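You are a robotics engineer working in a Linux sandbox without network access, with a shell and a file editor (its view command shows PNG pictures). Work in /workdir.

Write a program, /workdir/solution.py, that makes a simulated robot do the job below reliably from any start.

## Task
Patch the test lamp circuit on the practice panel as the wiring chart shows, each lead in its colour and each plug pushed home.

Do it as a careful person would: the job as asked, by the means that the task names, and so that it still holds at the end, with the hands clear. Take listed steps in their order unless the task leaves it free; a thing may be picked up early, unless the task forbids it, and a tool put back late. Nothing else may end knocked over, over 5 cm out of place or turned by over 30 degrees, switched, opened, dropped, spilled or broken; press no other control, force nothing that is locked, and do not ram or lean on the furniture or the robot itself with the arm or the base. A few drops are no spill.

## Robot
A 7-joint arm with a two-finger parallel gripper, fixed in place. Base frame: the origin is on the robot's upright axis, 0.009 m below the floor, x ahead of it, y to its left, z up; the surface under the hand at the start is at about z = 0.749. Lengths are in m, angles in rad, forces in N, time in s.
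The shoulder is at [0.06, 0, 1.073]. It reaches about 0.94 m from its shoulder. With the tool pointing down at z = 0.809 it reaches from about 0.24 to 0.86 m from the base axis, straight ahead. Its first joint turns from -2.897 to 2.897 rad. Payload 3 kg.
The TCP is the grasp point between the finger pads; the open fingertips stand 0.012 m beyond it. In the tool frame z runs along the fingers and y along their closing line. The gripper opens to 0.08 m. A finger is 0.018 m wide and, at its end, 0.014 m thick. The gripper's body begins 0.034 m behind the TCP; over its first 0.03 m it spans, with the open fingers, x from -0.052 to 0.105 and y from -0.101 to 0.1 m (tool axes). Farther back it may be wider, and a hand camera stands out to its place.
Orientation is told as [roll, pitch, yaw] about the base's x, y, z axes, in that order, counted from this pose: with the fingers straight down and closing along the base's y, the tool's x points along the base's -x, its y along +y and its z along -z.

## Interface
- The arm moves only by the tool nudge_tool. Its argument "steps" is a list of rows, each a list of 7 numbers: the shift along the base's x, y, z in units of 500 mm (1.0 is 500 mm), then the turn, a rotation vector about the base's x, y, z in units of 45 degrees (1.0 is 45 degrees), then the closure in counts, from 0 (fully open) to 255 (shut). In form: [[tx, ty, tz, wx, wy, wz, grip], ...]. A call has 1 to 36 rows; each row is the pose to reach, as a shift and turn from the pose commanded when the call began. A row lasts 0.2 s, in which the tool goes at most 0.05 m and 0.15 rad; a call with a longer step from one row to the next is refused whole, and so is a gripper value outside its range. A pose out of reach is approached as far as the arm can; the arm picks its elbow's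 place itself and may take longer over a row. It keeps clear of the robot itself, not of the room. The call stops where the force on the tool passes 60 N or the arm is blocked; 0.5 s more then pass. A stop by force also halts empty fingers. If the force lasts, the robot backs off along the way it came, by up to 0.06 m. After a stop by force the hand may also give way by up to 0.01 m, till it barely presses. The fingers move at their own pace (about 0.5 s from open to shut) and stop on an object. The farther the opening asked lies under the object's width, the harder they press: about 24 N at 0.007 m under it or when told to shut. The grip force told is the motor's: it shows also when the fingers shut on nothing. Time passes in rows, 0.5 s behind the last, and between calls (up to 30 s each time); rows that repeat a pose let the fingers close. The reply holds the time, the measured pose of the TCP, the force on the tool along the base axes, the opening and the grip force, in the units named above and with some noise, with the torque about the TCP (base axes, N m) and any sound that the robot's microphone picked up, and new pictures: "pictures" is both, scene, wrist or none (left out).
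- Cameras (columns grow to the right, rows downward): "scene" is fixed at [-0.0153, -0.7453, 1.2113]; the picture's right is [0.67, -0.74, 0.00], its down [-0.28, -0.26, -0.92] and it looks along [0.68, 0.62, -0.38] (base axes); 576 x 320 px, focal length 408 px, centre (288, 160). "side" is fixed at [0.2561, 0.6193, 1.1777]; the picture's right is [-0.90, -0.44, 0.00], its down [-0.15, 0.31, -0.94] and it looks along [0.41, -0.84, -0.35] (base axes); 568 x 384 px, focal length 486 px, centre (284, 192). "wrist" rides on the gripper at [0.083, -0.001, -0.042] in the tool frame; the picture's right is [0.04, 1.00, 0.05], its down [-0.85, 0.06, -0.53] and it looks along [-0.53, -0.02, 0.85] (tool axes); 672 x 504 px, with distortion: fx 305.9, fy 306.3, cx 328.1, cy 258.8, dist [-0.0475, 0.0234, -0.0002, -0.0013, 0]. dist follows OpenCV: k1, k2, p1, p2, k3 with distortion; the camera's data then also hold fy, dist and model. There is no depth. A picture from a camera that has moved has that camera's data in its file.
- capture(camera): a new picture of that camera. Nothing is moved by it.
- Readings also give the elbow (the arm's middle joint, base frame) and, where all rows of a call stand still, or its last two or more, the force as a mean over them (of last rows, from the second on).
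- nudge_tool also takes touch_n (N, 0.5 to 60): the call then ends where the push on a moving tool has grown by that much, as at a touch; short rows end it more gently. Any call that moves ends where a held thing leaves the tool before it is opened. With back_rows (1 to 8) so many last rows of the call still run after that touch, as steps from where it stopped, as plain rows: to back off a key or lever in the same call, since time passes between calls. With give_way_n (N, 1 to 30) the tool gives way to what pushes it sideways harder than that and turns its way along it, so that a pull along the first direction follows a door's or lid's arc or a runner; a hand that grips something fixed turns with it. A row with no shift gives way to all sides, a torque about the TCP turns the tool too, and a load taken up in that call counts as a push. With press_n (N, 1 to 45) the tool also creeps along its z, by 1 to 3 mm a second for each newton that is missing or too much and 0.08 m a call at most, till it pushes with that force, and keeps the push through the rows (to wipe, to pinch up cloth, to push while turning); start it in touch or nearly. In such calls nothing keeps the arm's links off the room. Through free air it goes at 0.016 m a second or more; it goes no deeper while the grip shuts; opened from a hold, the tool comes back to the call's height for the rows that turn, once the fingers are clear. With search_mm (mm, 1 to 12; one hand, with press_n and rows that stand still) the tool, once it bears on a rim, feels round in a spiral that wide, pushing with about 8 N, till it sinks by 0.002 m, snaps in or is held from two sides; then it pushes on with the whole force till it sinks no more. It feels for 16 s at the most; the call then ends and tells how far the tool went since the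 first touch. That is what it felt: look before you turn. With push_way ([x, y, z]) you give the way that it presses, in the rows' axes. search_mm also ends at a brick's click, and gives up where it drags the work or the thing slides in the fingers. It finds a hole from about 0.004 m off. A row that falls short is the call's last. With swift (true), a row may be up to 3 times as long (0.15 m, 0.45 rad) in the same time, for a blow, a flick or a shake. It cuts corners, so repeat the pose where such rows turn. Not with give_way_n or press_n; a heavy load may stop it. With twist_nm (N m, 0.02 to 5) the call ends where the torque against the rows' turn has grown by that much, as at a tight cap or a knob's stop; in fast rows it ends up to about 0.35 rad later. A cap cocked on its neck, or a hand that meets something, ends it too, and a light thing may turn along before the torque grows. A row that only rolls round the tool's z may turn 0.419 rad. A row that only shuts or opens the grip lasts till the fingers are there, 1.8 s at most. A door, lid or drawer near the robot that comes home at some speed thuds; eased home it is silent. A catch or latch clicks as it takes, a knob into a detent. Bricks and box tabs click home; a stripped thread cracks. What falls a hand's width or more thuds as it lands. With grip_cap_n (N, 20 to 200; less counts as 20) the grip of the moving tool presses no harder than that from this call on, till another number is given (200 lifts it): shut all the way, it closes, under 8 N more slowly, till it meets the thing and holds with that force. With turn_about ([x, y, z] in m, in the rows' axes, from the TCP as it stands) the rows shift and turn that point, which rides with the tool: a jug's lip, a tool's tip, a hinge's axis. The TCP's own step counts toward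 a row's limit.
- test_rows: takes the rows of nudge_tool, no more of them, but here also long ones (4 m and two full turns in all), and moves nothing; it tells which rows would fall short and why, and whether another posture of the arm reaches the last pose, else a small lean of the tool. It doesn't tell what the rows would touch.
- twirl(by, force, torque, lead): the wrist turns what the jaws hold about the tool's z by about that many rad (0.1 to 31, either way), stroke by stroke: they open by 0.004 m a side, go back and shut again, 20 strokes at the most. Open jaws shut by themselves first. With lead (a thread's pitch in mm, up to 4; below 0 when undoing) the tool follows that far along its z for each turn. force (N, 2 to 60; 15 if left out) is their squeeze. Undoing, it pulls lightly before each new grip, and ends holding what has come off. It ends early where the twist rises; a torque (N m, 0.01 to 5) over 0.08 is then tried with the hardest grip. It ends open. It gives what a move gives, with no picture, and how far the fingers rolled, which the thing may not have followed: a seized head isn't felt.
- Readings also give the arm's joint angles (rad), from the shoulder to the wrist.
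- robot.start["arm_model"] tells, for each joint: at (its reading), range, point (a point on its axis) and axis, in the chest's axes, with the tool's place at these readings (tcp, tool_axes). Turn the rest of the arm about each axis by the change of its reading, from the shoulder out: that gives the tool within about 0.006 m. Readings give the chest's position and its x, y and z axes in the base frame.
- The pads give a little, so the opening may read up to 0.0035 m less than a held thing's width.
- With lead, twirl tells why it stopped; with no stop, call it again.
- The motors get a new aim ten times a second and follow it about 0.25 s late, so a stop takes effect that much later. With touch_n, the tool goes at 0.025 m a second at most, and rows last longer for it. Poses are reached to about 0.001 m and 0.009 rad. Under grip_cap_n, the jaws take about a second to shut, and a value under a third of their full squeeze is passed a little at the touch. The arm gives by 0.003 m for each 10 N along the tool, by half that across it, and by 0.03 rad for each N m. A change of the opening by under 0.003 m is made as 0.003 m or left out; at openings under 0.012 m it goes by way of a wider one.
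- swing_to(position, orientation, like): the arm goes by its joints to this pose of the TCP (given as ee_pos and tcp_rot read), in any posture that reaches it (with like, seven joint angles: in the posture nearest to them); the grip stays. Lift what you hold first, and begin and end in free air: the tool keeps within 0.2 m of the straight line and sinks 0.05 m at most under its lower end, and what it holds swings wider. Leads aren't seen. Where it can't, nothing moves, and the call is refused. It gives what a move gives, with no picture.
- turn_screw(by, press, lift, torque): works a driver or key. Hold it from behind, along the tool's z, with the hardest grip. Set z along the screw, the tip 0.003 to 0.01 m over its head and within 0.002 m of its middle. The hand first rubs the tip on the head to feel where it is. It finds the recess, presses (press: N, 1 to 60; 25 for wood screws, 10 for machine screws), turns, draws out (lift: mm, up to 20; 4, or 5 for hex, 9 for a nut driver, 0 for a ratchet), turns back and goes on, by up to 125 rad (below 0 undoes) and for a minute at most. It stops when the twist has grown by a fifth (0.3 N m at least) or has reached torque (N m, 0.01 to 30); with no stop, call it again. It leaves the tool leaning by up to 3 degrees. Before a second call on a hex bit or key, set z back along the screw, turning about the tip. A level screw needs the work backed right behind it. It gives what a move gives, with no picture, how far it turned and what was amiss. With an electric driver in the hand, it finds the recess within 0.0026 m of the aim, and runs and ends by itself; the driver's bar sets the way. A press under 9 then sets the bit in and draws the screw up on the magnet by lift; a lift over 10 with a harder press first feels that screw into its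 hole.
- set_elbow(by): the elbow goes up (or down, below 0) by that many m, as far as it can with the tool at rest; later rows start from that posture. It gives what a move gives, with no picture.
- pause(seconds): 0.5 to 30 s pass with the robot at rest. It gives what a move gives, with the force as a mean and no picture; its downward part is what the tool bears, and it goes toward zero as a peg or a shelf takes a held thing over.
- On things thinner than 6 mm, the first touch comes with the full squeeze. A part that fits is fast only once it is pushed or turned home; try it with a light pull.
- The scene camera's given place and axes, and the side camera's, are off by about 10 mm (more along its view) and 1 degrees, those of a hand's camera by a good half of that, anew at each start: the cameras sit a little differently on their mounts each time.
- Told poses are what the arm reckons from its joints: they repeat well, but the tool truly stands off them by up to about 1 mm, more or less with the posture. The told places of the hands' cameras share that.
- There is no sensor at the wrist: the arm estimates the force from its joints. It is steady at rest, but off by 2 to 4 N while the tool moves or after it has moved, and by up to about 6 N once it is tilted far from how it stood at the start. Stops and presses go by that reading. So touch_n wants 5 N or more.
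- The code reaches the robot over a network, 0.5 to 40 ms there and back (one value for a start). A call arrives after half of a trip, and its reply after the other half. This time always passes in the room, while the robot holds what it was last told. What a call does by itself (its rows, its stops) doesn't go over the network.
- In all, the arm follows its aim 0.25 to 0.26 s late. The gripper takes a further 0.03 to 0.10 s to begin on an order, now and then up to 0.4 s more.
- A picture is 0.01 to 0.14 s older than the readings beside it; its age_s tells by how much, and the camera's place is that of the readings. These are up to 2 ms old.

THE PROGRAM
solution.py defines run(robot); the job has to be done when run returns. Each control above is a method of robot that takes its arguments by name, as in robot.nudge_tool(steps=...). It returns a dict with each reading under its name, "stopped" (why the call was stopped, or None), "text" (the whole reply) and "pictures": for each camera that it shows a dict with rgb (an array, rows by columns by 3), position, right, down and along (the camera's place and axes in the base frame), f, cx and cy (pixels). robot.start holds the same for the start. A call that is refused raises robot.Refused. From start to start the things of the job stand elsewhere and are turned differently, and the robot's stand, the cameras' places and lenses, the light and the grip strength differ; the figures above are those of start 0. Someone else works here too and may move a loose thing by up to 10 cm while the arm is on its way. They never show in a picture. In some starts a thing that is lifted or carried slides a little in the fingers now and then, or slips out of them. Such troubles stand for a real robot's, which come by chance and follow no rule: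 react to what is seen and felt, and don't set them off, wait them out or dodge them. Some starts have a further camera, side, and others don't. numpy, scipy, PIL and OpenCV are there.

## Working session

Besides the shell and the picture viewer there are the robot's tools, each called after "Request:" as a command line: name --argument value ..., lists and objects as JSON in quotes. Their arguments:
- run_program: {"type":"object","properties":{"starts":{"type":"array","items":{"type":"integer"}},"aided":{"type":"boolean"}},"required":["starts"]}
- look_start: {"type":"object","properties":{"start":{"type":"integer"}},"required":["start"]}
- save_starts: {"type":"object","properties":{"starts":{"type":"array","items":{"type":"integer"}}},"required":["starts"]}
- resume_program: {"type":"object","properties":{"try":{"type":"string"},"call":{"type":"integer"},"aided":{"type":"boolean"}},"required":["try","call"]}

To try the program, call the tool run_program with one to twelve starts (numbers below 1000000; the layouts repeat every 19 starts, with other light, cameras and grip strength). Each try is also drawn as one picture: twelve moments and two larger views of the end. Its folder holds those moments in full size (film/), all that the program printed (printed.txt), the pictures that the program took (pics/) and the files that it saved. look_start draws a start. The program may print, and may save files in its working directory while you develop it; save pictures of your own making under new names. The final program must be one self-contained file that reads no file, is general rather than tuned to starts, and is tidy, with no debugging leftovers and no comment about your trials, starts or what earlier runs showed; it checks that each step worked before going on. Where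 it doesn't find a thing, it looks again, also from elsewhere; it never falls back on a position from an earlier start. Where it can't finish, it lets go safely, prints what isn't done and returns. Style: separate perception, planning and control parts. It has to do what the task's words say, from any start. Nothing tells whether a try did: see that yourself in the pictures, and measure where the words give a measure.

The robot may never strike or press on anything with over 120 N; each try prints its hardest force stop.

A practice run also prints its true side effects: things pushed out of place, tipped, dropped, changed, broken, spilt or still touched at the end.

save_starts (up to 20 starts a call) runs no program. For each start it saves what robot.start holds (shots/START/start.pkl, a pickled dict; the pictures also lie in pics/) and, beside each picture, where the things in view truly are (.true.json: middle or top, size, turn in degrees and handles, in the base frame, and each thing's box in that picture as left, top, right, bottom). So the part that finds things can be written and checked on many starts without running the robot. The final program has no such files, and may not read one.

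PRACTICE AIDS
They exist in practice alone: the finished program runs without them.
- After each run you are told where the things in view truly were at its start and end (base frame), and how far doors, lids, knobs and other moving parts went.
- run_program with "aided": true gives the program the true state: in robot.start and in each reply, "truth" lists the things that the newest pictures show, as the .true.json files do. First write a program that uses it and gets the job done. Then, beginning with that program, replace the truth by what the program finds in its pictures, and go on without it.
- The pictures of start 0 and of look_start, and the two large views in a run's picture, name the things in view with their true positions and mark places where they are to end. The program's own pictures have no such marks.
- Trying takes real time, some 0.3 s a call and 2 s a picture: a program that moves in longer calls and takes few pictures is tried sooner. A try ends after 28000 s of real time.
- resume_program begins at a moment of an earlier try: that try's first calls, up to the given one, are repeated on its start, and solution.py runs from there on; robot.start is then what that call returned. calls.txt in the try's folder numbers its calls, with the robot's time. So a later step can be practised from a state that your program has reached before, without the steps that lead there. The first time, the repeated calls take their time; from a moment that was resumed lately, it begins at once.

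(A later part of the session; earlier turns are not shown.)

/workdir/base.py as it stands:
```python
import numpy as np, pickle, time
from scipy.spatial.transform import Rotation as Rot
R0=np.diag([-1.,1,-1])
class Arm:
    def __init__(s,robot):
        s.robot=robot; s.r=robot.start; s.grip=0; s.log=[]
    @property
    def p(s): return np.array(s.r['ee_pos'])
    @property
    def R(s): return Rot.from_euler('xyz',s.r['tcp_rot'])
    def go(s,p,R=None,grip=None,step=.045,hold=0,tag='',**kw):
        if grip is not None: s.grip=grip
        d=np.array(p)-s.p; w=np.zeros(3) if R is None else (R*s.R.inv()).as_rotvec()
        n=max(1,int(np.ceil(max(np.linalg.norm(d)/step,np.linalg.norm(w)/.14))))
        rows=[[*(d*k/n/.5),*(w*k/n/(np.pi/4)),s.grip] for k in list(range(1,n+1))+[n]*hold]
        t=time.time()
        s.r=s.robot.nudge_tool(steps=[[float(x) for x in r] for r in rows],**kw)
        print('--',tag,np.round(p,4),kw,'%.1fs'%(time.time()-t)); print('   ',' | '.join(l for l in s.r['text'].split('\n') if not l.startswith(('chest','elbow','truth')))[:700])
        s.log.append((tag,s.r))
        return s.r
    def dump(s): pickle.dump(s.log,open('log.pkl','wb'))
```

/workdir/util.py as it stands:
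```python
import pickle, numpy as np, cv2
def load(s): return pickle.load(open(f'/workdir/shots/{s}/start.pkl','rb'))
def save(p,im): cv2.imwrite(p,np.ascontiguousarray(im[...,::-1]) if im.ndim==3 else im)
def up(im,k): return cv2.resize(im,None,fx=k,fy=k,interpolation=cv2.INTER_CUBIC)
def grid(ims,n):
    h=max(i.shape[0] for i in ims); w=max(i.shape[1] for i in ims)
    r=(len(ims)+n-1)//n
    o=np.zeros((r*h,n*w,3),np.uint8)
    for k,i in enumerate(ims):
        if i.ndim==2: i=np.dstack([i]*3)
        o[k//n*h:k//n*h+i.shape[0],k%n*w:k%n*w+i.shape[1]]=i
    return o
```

View /workdir/v/a.png

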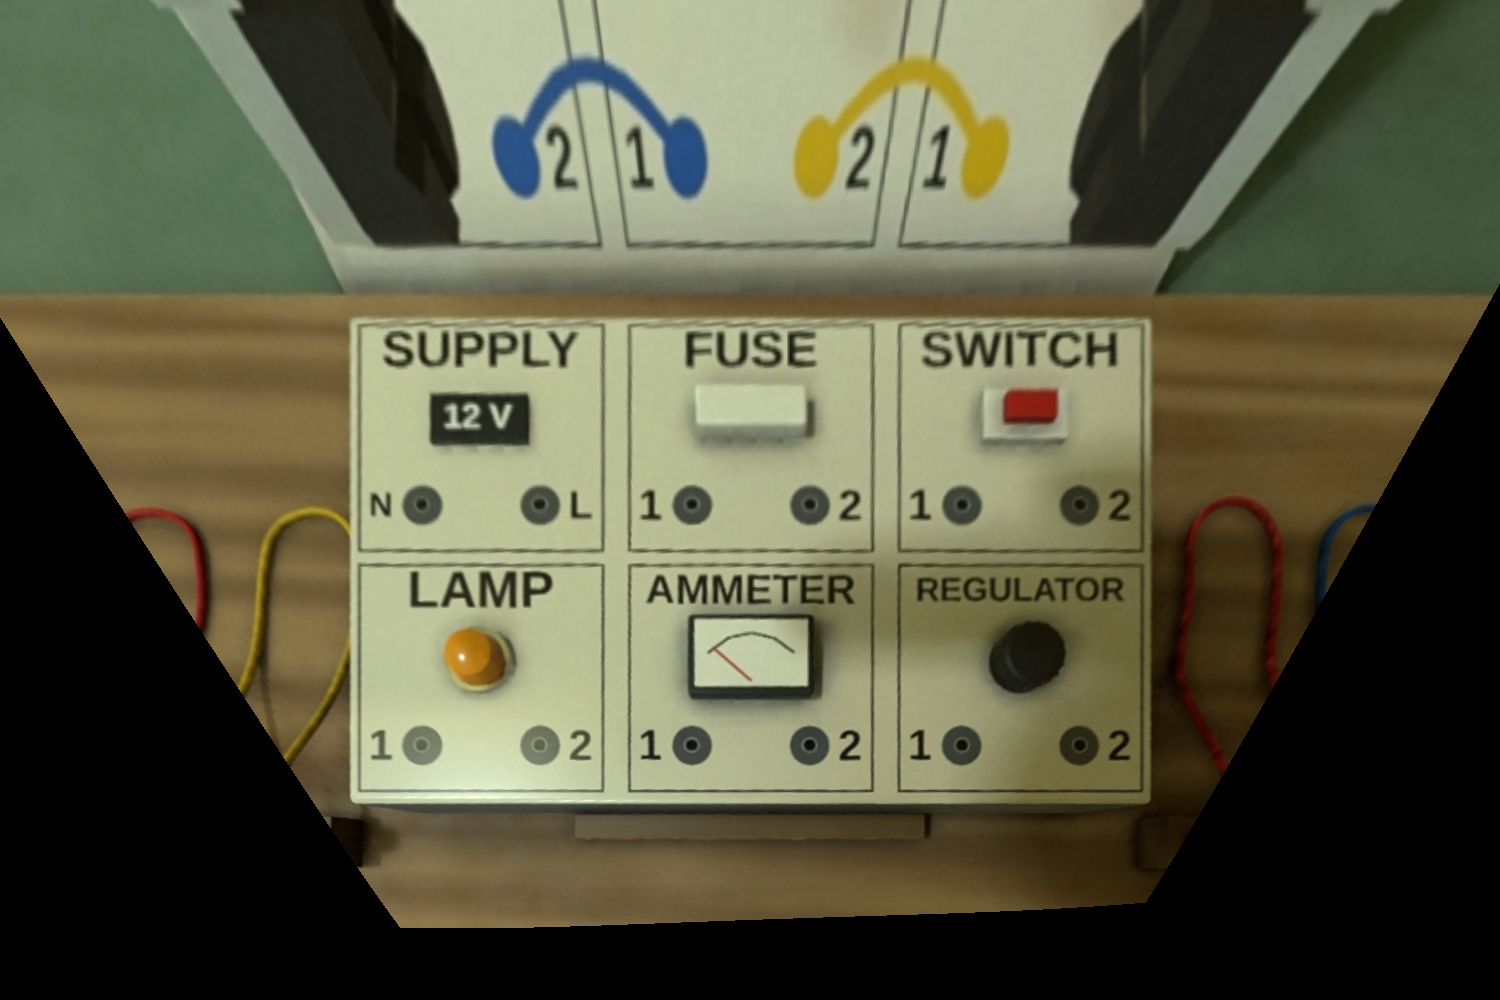

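```bash
cd /workdir; sed -i "s/('chest','elbow','truth')/('chest','elbow','truth','joint','contact_f')/" base.py; cat base.py > solution.py; cat >> solution.py <<'E'
def run(robot):
    a=Arm(robot)
    c=np.array([.6357,-.1689,.8052]); B=Rot.from_euler('z',np.radians(-8.66)); s=.981
    W=lambda x,y,z: c+B.apply([x*s,y*s,z])
    def move(y0,tx,ty,slow=False):
        a.go(W(-.087,y0,.09),B,grip=170,tag='over')
        a.go(W(-.087,y0,.03),B,hold=1,tag='above')
        a.go(W(-.087,y0,.002),B,step=.015,hold=1,tag='down')
        a.go(a.p,grip=255,tag='grip')
        a.go(W(-.087,y0,.085),B,step=.02,tag='lift')
        a.go(W(tx,ty,.085),B,step=.03,hold=2,pictures='wrist',tag='carry')
        a.go(W(tx,ty,.045),B,step=.02,hold=2,tag='hover')
        if slow:
            for k in range(14):
                a.go(a.p+[0,0,-.002],hold=2,tag='in',pictures='wrist' if k%4==0 else 'none')
        else:
            a.go(W(tx,ty,.018),B,step=.002,touch_n=25,tag='in')
            a.go(a.p,hold=2,tag='rest',pictures='wrist')
        a.go(a.p,grip=170,tag='open')
        a.go(W(tx,ty,.09),B,step=.03,hold=1,pictures='both',tag='up')
        print([ (t['name'],t['centre'],t['tilt']) for t in a.r['truth'] if 'plug' in t['name'] and t['centre'][2]>.8])
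    move(-.208,.049,-.024,True)
    move(-.248,.049,-.086)
    move(.328,.049,.086)
    move(.288,.049,.024)
    move(.408,.049,.134)
    move(.368,-.049,.134)
    move(-.408,.049,-.134)
    move(-.368,-.049,-.134)
    move(-.328,-.049,.024)
    move(-.288,-.049,.086)
    move(.248,-.049,-.024)
    move(.208,-.049,-.086)
    a.go(W(0,0,.2),B,pictures='both')
    a.dump()
E
```

```text
(no output)
```

Request:
run_program --starts '[0]' --aided true

```text
start 0: the program ran to its end; ended at 227 s after 145 calls; force stops 0; side effects: none; picture: runs/003_start0/film.png
truly, at the start (base frame, m): red patch lead middle [0.685, 0.122, 0.776]; red patch plug middle [0.594, 0.124, 0.791], turned -100.0 degrees; red patch plug middle [0.6, 0.163, 0.791], turned -101.0 degrees; red patch lead middle [0.606, -0.397, 0.776]; red patch plug middle [0.52, -0.357, 0.791], turned -100.0 degrees; red patch plug middle [0.514, -0.396, 0.791], turned -101.0 degrees; yellow patch lead middle [0.674, 0.045, 0.776]; yellow patch plug middle [0.582, 0.046, 0.791], turned -101.0 degrees; yellow patch plug middle [0.588, 0.085, 0.791], turned -101.0 degrees; yellow patch lead middle [0.585, -0.539, 0.776]; yellow patch plug middle [0.496, -0.513, 0.791], turned -97.0 degrees; yellow patch plug middle [0.491, -0.551, 0.791], turned -97.0 degrees; blue patch lead middle [0.595, -0.468, 0.776]; blue patch plug middle [0.508, -0.435, 0.791], turned -99.0 degrees; blue patch plug middle [0.502, -0.474, 0.791], turned -99.0 degrees; black patch lead middle [0.7, 0.214, 0.776]
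truly, at the end (base frame, m): red patch lead middle [0.707, -0.083, 0.818]; red patch plug middle [0.688, -0.151, 0.819], turned -139.0 degrees; red patch plug middle [0.697, -0.091, 0.819], turned -101.0 degrees; red patch lead middle [0.76, -0.258, 0.805]; red patch plug middle [0.681, -0.198, 0.814], turned -101.0 degrees; red patch plug middle [0.671, -0.258, 0.819], turned -75.0 degrees; yellow patch lead middle [0.649, -0.186, 0.819]; yellow patch plug middle [0.577, -0.243, 0.82], turned -125.0 degrees; yellow patch plug middle [0.586, -0.183, 0.814], turned -105.0 degrees; yellow patch lead middle [0.632, -0.347, 0.801]; yellow patch plug middle [0.569, -0.289, 0.814], turned -75.0 degrees; yellow patch plug middle [0.664, -0.304, 0.814], turned -97.0 degrees; blue patch lead middle [0.634, -0.149, 0.812]; blue patch plug middle [0.584, -0.076, 0.812], turned 49.0 degrees; blue patch plug middle [0.593, -0.136, 0.814], turned -177.0 degrees; black patch lead middle [0.681, 0.005, 0.805]
clock: 212.2 | ee_pos: [0.5817, 0.0463, 0.8074] | tcp_rot: [0.0, 0.004, -0.15] | mean force: [0.14, 2.74, -0.78] | torque: [-0.08, 0.14, -0.08] | gripper_width: 0.0124 | grip_force: 23.8
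-- lift [0.582  0.0457 0.8902] {} 5.7s
    clock: 213.8 | ee_pos: [0.5817, 0.0446, 0.8901] | tcp_rot: [0.0, 0.002, -0.15] | torque: [0.1, -0.17, -0.09] | gripper_width: 0.0124 | grip_force: 24.0
-- carry [ 0.5755 -0.2451  0.8902] {'pictures': 'wrist'} 14.4s
    clock: 216.7 | ee_pos: [0.5756, -0.2448, 0.8903] | tcp_rot: [-0.004, -0.005, -0.157] | mean force: [-0.07, 0.16, -2.0] | torque: [-0.01, 0.11, -0.02] | gripper_width: 0.0124 | grip_force: 24.2
-- hover [ 0.5755 -0.2451  0.8502] {} 5.2s
    clock: 218.2 | ee_pos: [0.5758, -0.2445, 0.8498] | tcp_rot: [0.004, 0.002, -0.146] | mean force: [-1.09, 1.56, 0.18] | torque: [-0.12, 0.0, 0.19] | gripper_width: 0.0124 | grip_force: 24.3
-- in [ 0.5755 -0.2451  0.8232] {'touch_n': 25} 11.6s
    clock: 221.5 | ee_pos: [0.5772, -0.2435, 0.834] | tcp_rot: [0.005, -0.009, -0.152] | torque: [0.15, 0.0, 0.09] | gripper_width: 0.0124 | grip_force: 24.0
-- rest [ 0.5772 -0.2435  0.834 ] {'pictures': 'wrist'} 3.5s
    clock: 222.6 | ee_pos: [0.5772, -0.2435, 0.834] | tcp_rot: [0.003, -0.009, -0.152] | mean force: [-3.83, 8.43, 21.32] | torque: [0.13, -0.04, 0.1] | gripper_width: 0.0124 | grip_force: 24.4
-- open [ 0.5772 -0.2435  0.834 ] {} 5.8s
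    clock: 224.4 | ee_pos: [0.577, -0.243, 0.8344] | tcp_rot: [0.005, -0.011, -0.152] | mean force: [-0.24, 2.18, 0.35] | torque: [-0.15, 0.01, 0.02] | gripper_width: 0.0265 | grip_force: 0.0
-- up [ 0.5755 -0.2451  0.8952] {'pictures': 'both'} 1.5s
    clock: 225.7 | ee_pos: [0.5738, -0.2474, 0.8846] | tcp_rot: [-0.009, 0.009, -0.152] | torque: [-0.01, -0.2, -0.17] | gripper_width: 0.0265 | grip_force: 0.1
[('red patch plug', [0.688, -0.151, 0.819], 0), ('red patch plug', [0.697, -0.091, 0.819], 0), ('red patch plug', [0.681, -0.198, 0.814], 0), ('red patch plug', [0.671, -0.258, 0.819], 1), ('yellow patch plug', [0.577, -0.243, 0.82], 1), ('yellow patch plug', [0.586, -0.183, 0.814], 0), ('yellow patch plug', [0.569, -0.289, 0.814], 0), ('yellow patch plug', [0.664, -0.304, 0.814], 0), ('blue patch plug', [0.584, -0.076, 0.812], 90), ('blue patch plug', [0.593, -0.136, 0.814], 0)]
--  [ 0.6357 -0.1689  1.0052] {'pictures': 'both'} 1.4s
    clock: 227.0 | ee_pos: [0.6366, -0.1692, 1.0052] | tcp_rot: [-0.003, 0.004, -0.153] | torque: [-0.14, 0.05, -0.11] | gripper_width: 0.0265 | grip_force: 0.1
```

```bash
cd /workdir; cat > show.py <<'E'
import pickle,sys,numpy as np
from scipy.spatial.transform import Rotation as Rot
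L=pickle.load(open(sys.argv[1]+'/log.pkl','rb'))
c=np.array([.6357,-.1689,.8052]); B=Rot.from_euler('z',np.radians(-8.66))
known=('clock','ee_pos','tcp_rot','contact_force','mean force','torque','gripper_width','grip_force','joint','elbow','chest')
for i,(t,r) in enumerate(L):
    if len(sys.argv)>2 and t not in sys.argv[2].split(','): continue
    ex=[l for l in r['text'].split('\n') if not l.startswith(known)]
    print(i+1,t,np.round(B.inv().apply(r['ee_pos']-c)*1000,1),np.round(r.get('mean force',r['contact_force']),0),r['gripper_width'],r['stopped'] or '',*ex)
E
python3 show.py runs/003_start0 in,rest,carry; python3 -c "
from util import *
L=pickle.load(open('runs/003_start0/log.pkl','rb'))
print(L[20][1].keys())
ims=[r['pictures']['wrist']['rgb'] for t,r in L if t=='up']
save('v/a.png',up(grid(ims,4),.75))
ims=[up(r['pictures']['scene']['rgb'][110:300,170:480],2) for t,r in L if t=='up']
save('v/b.png',grid(ims,3))
"
```

```text
6 carry [ 47.8 -23.8  84.8] [-1.  2. -2.] 0.0126 
8 in [ 48.  -23.4  43.3] [-1.  2. -1.] 0.0126 
9 in [ 48.4 -23.2  41. ] [-1.  1. -1.] 0.0126 
10 in [ 48.5 -23.3  39.3] [-1.  0. -0.] 0.0126 
11 in [ 48.8 -23.1  37.6] [-0.  2.  1.] 0.0126 
12 in [ 48.9 -23.2  36.5] [-0.  2.  1.] 0.0126 
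13 in [ 48.7 -23.1  35.6] [-1.  2.  4.] 0.0126 
14 in [ 48.9 -23.2  32.3] [-1.  2.  3.] 0.0126 
15 in [ 48.9 -23.2  31.5] [-0.  2.  5.] 0.0126 
16 in [ 49.  -23.2  30.9] [-2.  3.  8.] 0.0126 
17 in [ 49.1 -22.9  30.4] [-4.  3. 11.] 0.0126 
18 in [ 49.2 -23.   29.9] [-5.  3. 14.] 0.0126 
19 in [ 49.5 -23.2  29.2] [-6.  3. 16.] 0.0126 
20 in [ 49.4 -23.1  24.8] [-3.  3. 11.] 0.0126  heard: snap
21 in [ 49.3 -23.1  24.8] [-3.  3. 12.] 0.0126 
29 carry [ 48.1 -84.8  85.8] [ 0.  2. -0.] 0.0124 
31 in [ 49.5 -84.1  28.4] [-5.  4. 18.] 0.0124 
32 rest [ 49.5 -84.1  28.4] [-5.  4. 18.] 0.0124 
40 carry [48.5 84.5 85.1] [ 1.  2. -1.] 0.0126 
42 in [49.2 84.7 28.3] [-4.  2. 18.] 0.0126 
43 rest [49.3 84.7 28.3] [-4.  2. 18.] 0.0126 
51 carry [48.7 23.1 85.5] [-1.  2. -2.] 0.0126 
53 in [48.9 23.7 28.6] [-9.  4. 18.] 0.0126 
54 rest [49.  23.6 28.6] [-9.  4. 18.] 0.0126 
62 carry [ 48.5 131.5  84.5] [-0.  1. -1.] 0.0126 
64 in [ 49.9 132.1  28.7] [-6.  3. 18.] 0.0126 
65 rest [ 49.9 132.1  28.7] [-6.  3. 18.] 0.0126 
73 carry [-47.6 131.7  84.7] [-1.  1. -0.] 0.0126 
75 in [-47.3 131.8  24.5] [-2.  4. 13.] 0.0126  heard: snap
76 rest [-47.3 131.8  24.5] [-2.  4. 14.] 0.0126 
84 carry [  47.7 -131.4   85.4] [ 1.  2. -0.] 0.0126 
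86 in [  49.  -131.4   24.1] [-1.  4. 10.] 0.0126  heard: snap
87 rest [  49.  -131.4   24.1] [-2.  4. 10.] 0.0126 
95 carry [ -47.7 -131.9   85.1] [-1.  0. -0.] 0.0124 
97 in [ -46.5 -131.3   23.8] [ 1.  3. 12.] 0.0124  heard: snap
98 rest [ -46.5 -131.3   23.8] [ 1.  3. 13.] 0.0124 
106 carry [-48.1  23.9  84.9] [-1.  1. -1.] 0.0124 
108 in [-46.9  23.9  23.4] [ 0.  2. 13.] 0.0124  heard: snap
109 rest [-46.9  23.9  23.4] [ 1.  2. 13.] 0.0124 
117 carry [-47.8  84.7  85.7] [-2.  3. -1.] 0.012 
119 in [-43.   84.6  42.6] [1. 2. 1.] 0.012 stopped in row 10: the force on the tool changed by as much as was asked; the commanded pose now lies on the row's line, as far along as the tool got stopped in row 10: the force on the tool changed by as much as was asked; the commanded pose now lies on the row's line, as far along as the tool got
120 rest [-43.   84.6  42.8] [0. 1. 1.] 0.012 
128 carry [-48.4 -23.9  84.3] [-2.  1. -1.] 0.0126 
130 in [-46.5 -21.2  24.1] [-2.  9. 12.] 0.0124  heard: snap
131 rest [-46.5 -21.3  24.1] [-3.  9. 13.] 0.0124 
139 carry [-48.  -84.1  85.1] [-0.  0. -2.] 0.0124 
141 in [-46.6 -82.6  28.8] [-4.  8. 21.] 0.0124 
142 rest [-46.6 -82.6  28.8] [-4.  8. 21.] 0.0124 
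dict_keys(['stopped', 'text', 'clock', 'ee_pos', 'tcp_rot', 'contact_force', 'mean force', 'torque', 'gripper_width', 'grip_force', 'joint angles', 'elbow', "joints allow a turn about the tool's z of", 'chest position', 'chest axes', 'truth', 'pictures'])
```

View /workdir/v/a.png

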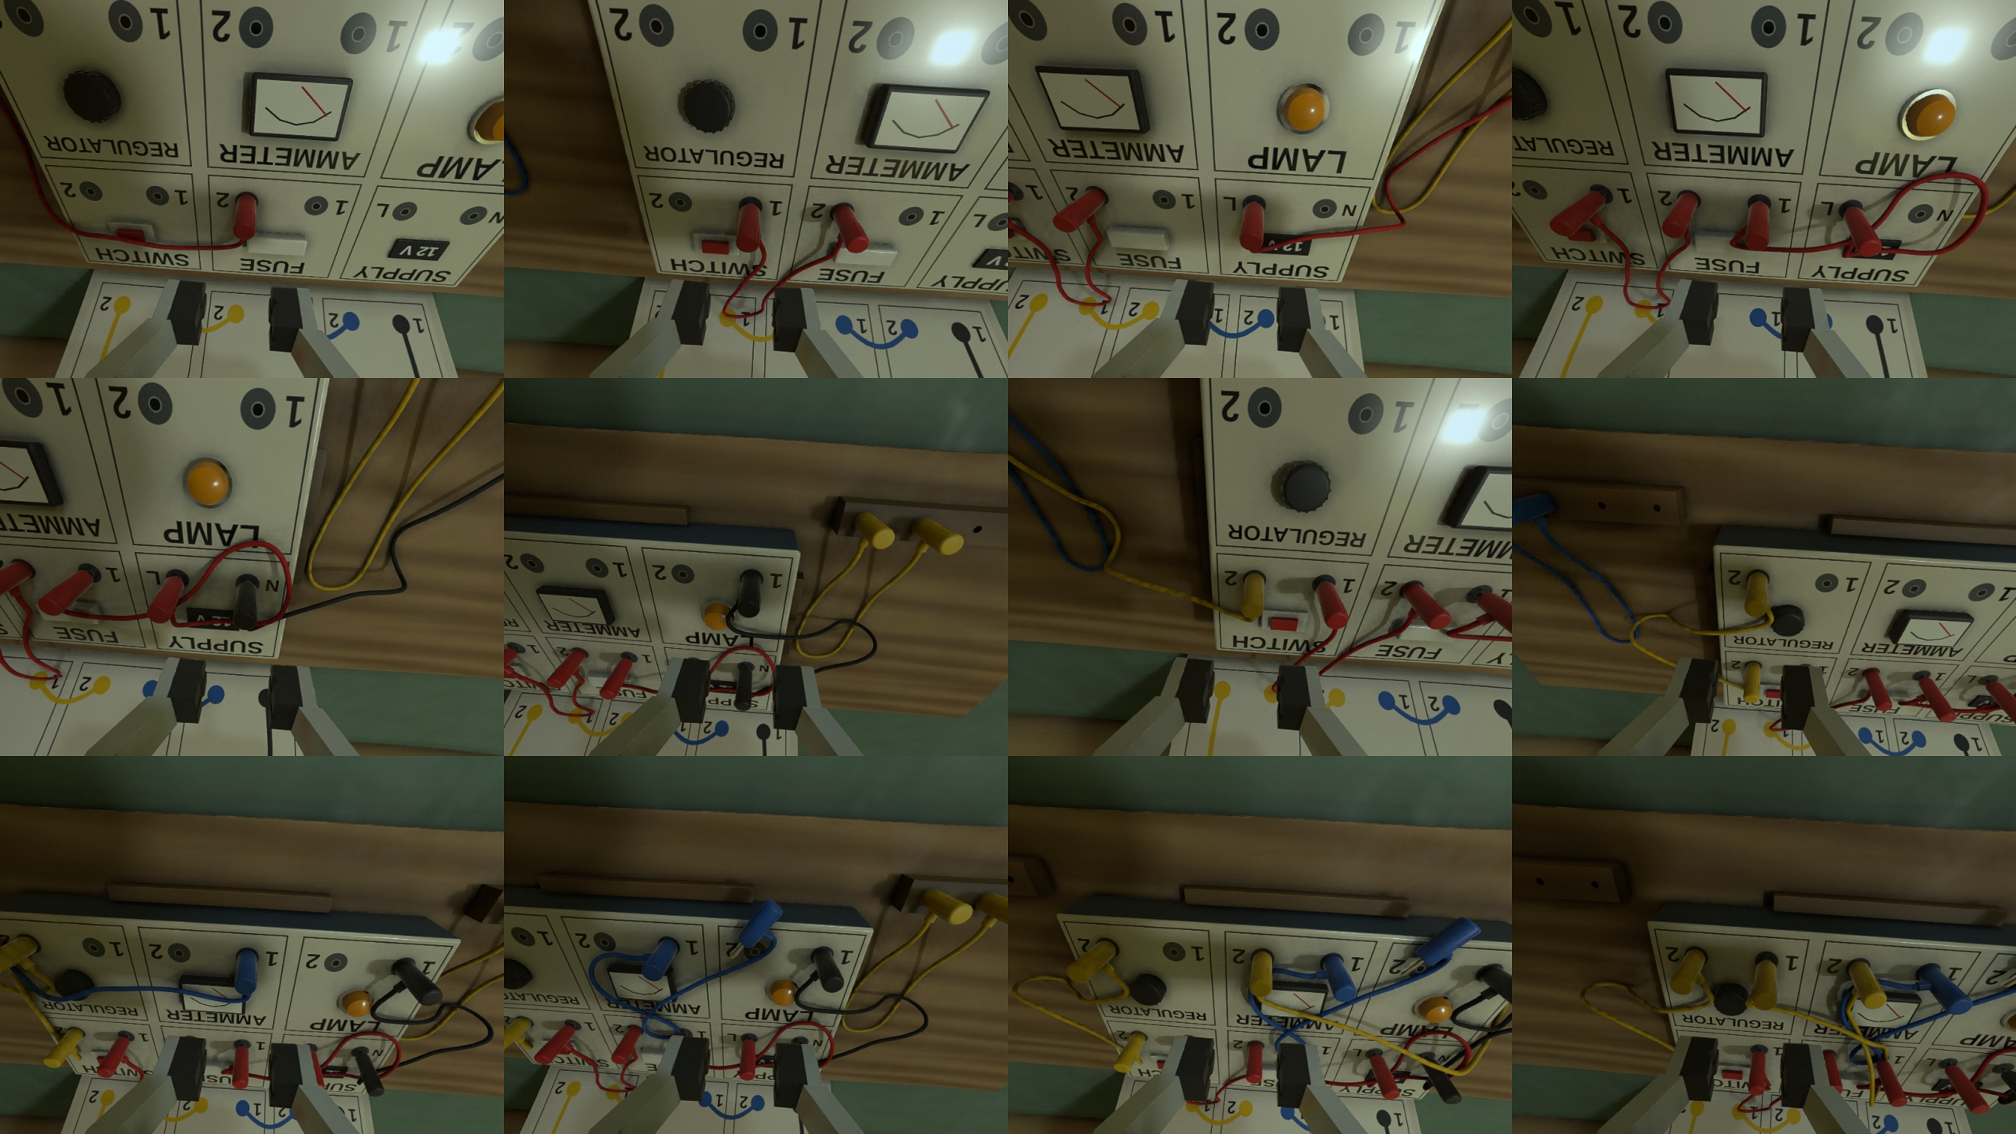

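```bash
cd /workdir; python3 show.py runs/003_start0 | sed -n '103,122p' | cut -c1-100; python3 -c "
from util import *
L=pickle.load(open('runs/003_start0/log.pkl','rb'))
for i in (99,105,108,110,116,119):
    print(i+1,[(t['centre'],t.get('tilt'),t.get('yaw'),t.get('corners')) for t in L[i][1]['truth'] if 'blue' in t['name']])
ims=[L[i][1]['pictures']['wrist']['rgb'] for i in (105,108,116,119)]+[up(L[i][1]['pictures']['scene']['rgb'][110:300,200:450],2.6) for i in (110,-1)]
save('v/a.png',(grid(ims,3)*1.5).clip(0,255).astype('uint8'))
"
```

```text
103 down [ -85.1 -322.1    1.5] [-1.  1.  2.] 0.0265 
104 grip [ -85.1 -322.     1.5] [-1.  1.  2.] 0.0124 
105 lift [ -85.2 -322.    85.3] [ 0. -0. -2.] 0.0124 
106 carry [-48.1  23.9  84.9] [-1.  1. -1.] 0.0124 
107 hover [-47.6  23.7  44.8] [-0.  2.  1.] 0.0124 
108 in [-46.9  23.9  23.4] [ 0.  2. 13.] 0.0124  heard: snap
109 rest [-46.9  23.9  23.4] [ 1.  2. 13.] 0.0124 
110 open [-47.   24.   23.3] [-0.  0.  2.] 0.0265 
111 up [-49.9  22.8  84.7] [-2.  2. -1.] 0.0265 
112 over [ -85.4 -282.9   90.6] [0. 3. 0.] 0.0265 
113 above [ -84.9 -282.1   29.3] [-0.  1. -1.] 0.0265 
114 down [ -85.7 -282.7    2.5] [1. 0. 0.] 0.0267 
115 grip [ -85.1 -282.4    3.1] [1. 2. 0.] 0.0117 
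116 lift [ -86.5 -282.7   83.3] [-2.  1. -2.] 0.0117 
117 carry [-47.8  84.7  85.7] [-2.  3. -1.] 0.012 
118 hover [-48.2  83.7  45.4] [-2.  2. -0.] 0.012 
119 in [-43.   84.6  42.6] [1. 2. 1.] 0.012 stopped in row 10: the force on the tool changed by as m
120 rest [-43.   84.6  42.8] [0. 1. 1.] 0.012 
121 open [-43.   84.6  42.8] [0. 1. 1.] 0.0269 
122 up [-48.4  84.1  89.8] [0. 0. 0.] 0.0269 
100 [([0.596, -0.456, 0.775], None, None, [[0.52, -0.437, 0.795], [0.514, -0.474, 0.795], [0.662, -0.47, 0.768], [0.66, -0.439, 0.768]]), ([0.508, -0.435, 0.791], 0, -97.0, None), ([0.502, -0.474, 0.791], 0, -89.0, None)]
106 [([0.581, -0.276, 0.827], None, None, [[0.514, -0.423, 0.794], [0.514, -0.423, 0.794], [0.619, -0.144, 0.872], [0.603, -0.138, 0.878]]), ([0.508, -0.433, 0.792], 6, -29.0, None), ([0.591, -0.138, 0.874], 0, -89.0, None)]
109 [([0.581, -0.279, 0.813], None, None, [[0.512, -0.423, 0.795], [0.512, -0.423, 0.795], [0.622, -0.144, 0.816], [0.604, -0.138, 0.818]]), ([0.507, -0.434, 0.792], 7, -27.0, None), ([0.593, -0.138, 0.814], 0, -89.0, None)]
111 [([0.581, -0.279, 0.813], None, None, [[0.511, -0.423, 0.795], [0.511, -0.423, 0.795], [0.622, -0.144, 0.816], [0.604, -0.138, 0.818]]), ([0.507, -0.434, 0.792], 7, -26.0, None), ([0.593, -0.138, 0.814], 0, -89.0, None)]
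117 [([0.631, -0.141, 0.827], None, None, [[0.594, -0.148, 0.818], [0.604, -0.192, 0.825], [0.68, -0.155, 0.809], [0.613, -0.062, 0.869]]), ([0.602, -0.078, 0.871], 5, -33.0, None), ([0.593, -0.136, 0.814], 1, -178.0, None)]
120 [([0.632, -0.146, 0.816], None, None, [[0.594, -0.148, 0.818], [0.604, -0.192, 0.824], [0.685, -0.158, 0.81], [0.616, -0.063, 0.826]]), ([0.604, -0.079, 0.83], 3, -35.0, None), ([0.593, -0.136, 0.814], 1, -178.0, None)]
```

View /workdir/v/a.png

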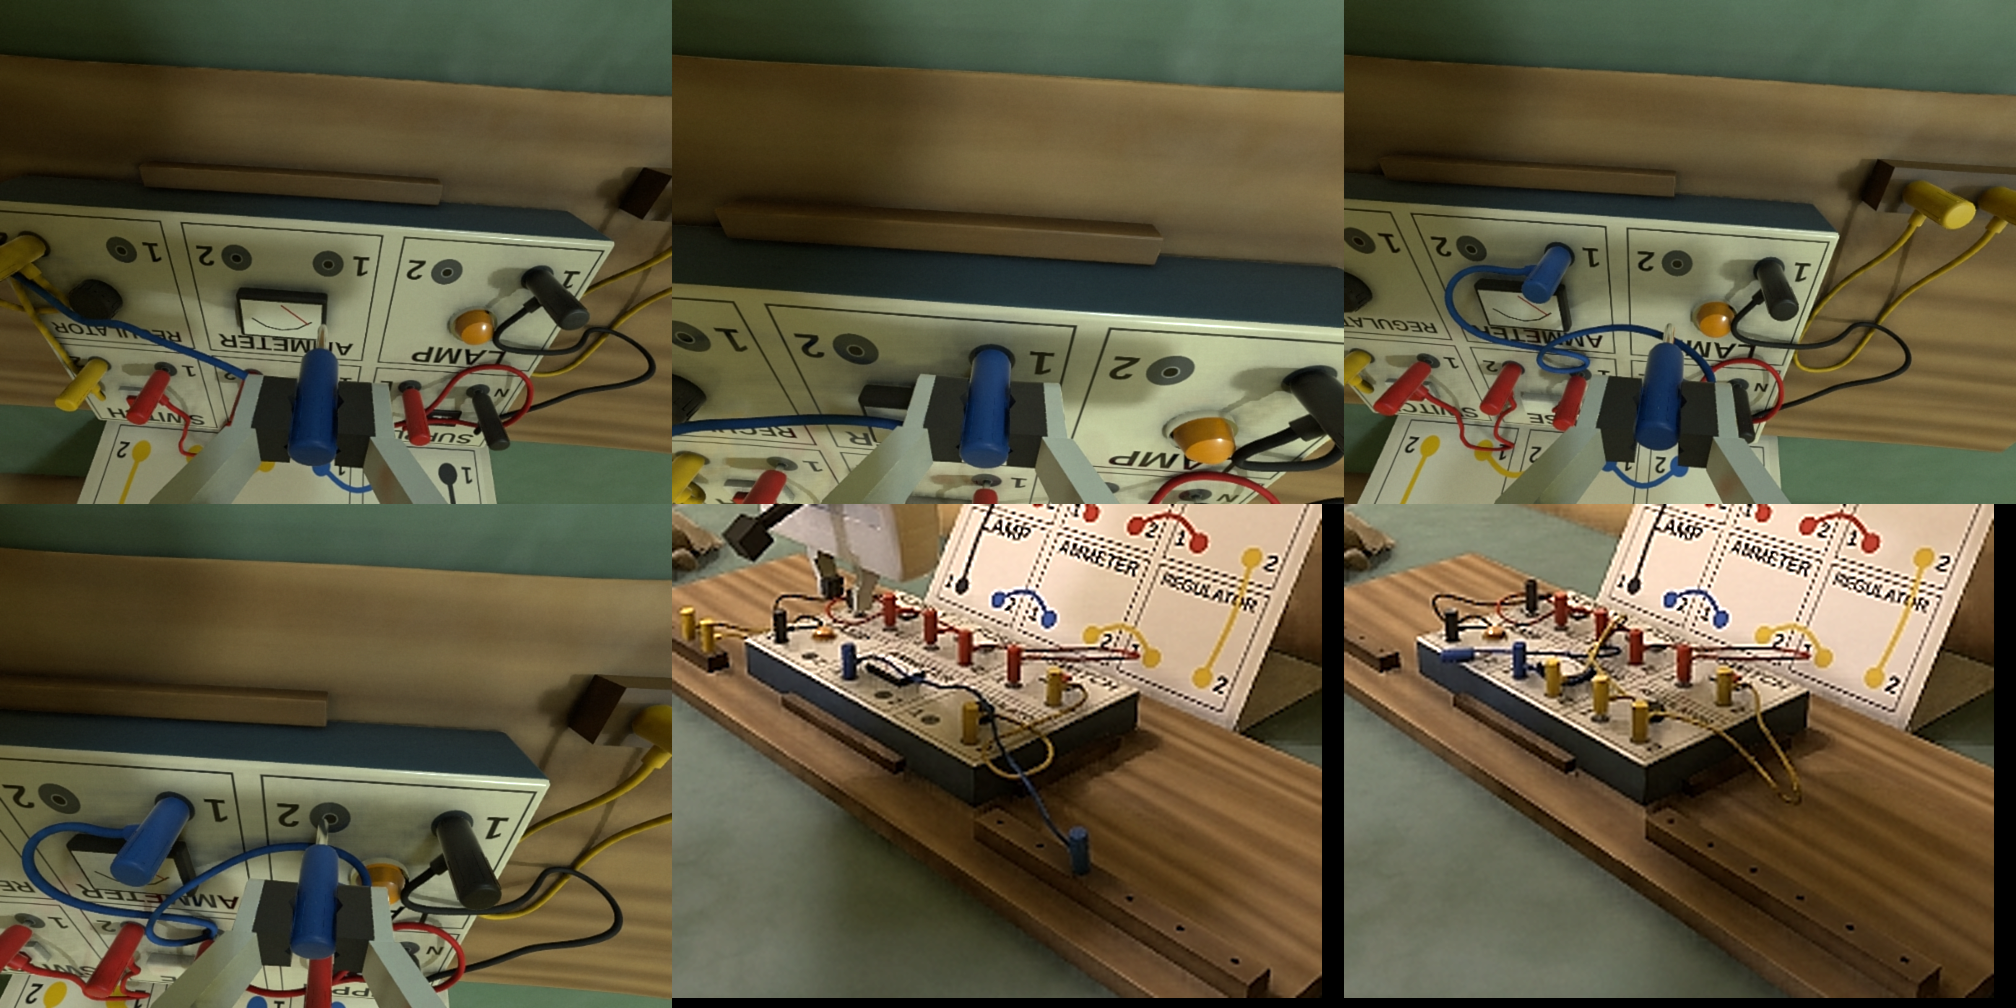

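```bash
cd /workdir; sed -i "s/^        print('--',tag.*$/        print(tag,s.r['ee_pos'],s.r['gripper_width'],s.r['stopped'] or '') if s.r['stopped'] else None/" base.py; cat base.py > solution.py; cat >> solution.py <<'E'
def run(robot):
    a=Arm(robot); a.log.append(('start',robot.start))
    P=[t for t in robot.start['truth'] if 'plug' in t['name']]
    C=np.array([t['centre'] for t in P])
    u=np.linalg.svd(C[:,:2]-C[:,:2].mean(0))[2][0]; u*=np.sign(u[1])
    q=C[:,:2]@u; o=np.argsort(q); g=np.argmax(np.diff(q[o])); mid=(C[o[g]]+C[o[g+1]])/2
    s=(q[o[g+1]]-q[o[g]])/.416; B=Rot.from_euler('z',np.arctan2(-u[0],u[1]))
    c=mid+B.apply([.087*s,0,.014*s])
    W=lambda x,y,z: c+B.apply([x*s,y*s,z])
    O=lambda ya=0,pi=0,ro=0: B*Rot.from_euler('xyz',np.radians([ro,pi,ya]))
    a.go(W(0.04,0,.24),O(0,-25),hold=2,pictures='wrist',tag='chart')
    a.go(W(0.0,0,.17),O(0,22),hold=2,pictures='wrist',tag='cal')
    a.go(W(-.02,0.05,.11),O(40,0),hold=2,pictures='wrist',tag='cal')
    a.go(W(-.02,0.0,.07),O(0,0),hold=2,pictures='wrist',tag='cal')
    a.go(W(-.02,-0.05,.11),O(-40,0),hold=2,pictures='wrist',tag='cal')
    a.go(W(-.06,-0.308,.13),O(0,0),hold=2,pictures='both',tag='rack')
    a.go(W(-.06,0.308,.13),O(0,0),hold=2,pictures='wrist',tag='rack')
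    for y0 in (.368,.208,-.288,-.208):
        a.go(W(-.087,y0,.09),B,grip=170,tag='over')
        a.go(W(-.075,y0,.05),B,hold=2,pictures='wrist',tag='above')
        a.go(W(-.087,y0,.03),B,hold=1,tag='above2')
        a.go(W(-.087,y0,.0055),B,step=.015,hold=1,tag='down')
        a.go(a.p,grip=255,tag='grip',pictures='wrist')
        p0=a.p
        a.go(W(-.087,y0,.085),B,step=.02,tag='lift')
        ok=True
        for x,y,z in ((-.03,y0-np.sign(y0)*.235,.09),(-.06,y0-np.sign(y0)*.1,.18),(-.087,y0,.07)):
            if a.r['gripper_width']<.008 or a.r['stopped']: ok=False; break
            a.go(W(x,y,z),B,step=.03,hold=2,pictures='both',tag='held')
        if not ok or a.r['gripper_width']<.008:
            a.go(a.p+[0,0,.03],grip=0,hold=4,pictures='both',tag='lost'); continue
        a.go(p0+[0,0,.022],B,step=.02,hold=2,tag='hover')
        a.go(p0,B,step=.005,touch_n=10,tag='in')
        a.go(a.p,grip=170,tag='open')
        a.go(W(-.087,y0,.09),B,step=.03,hold=1,tag='up')
    a.dump()
E
```

```text
(no output)
```

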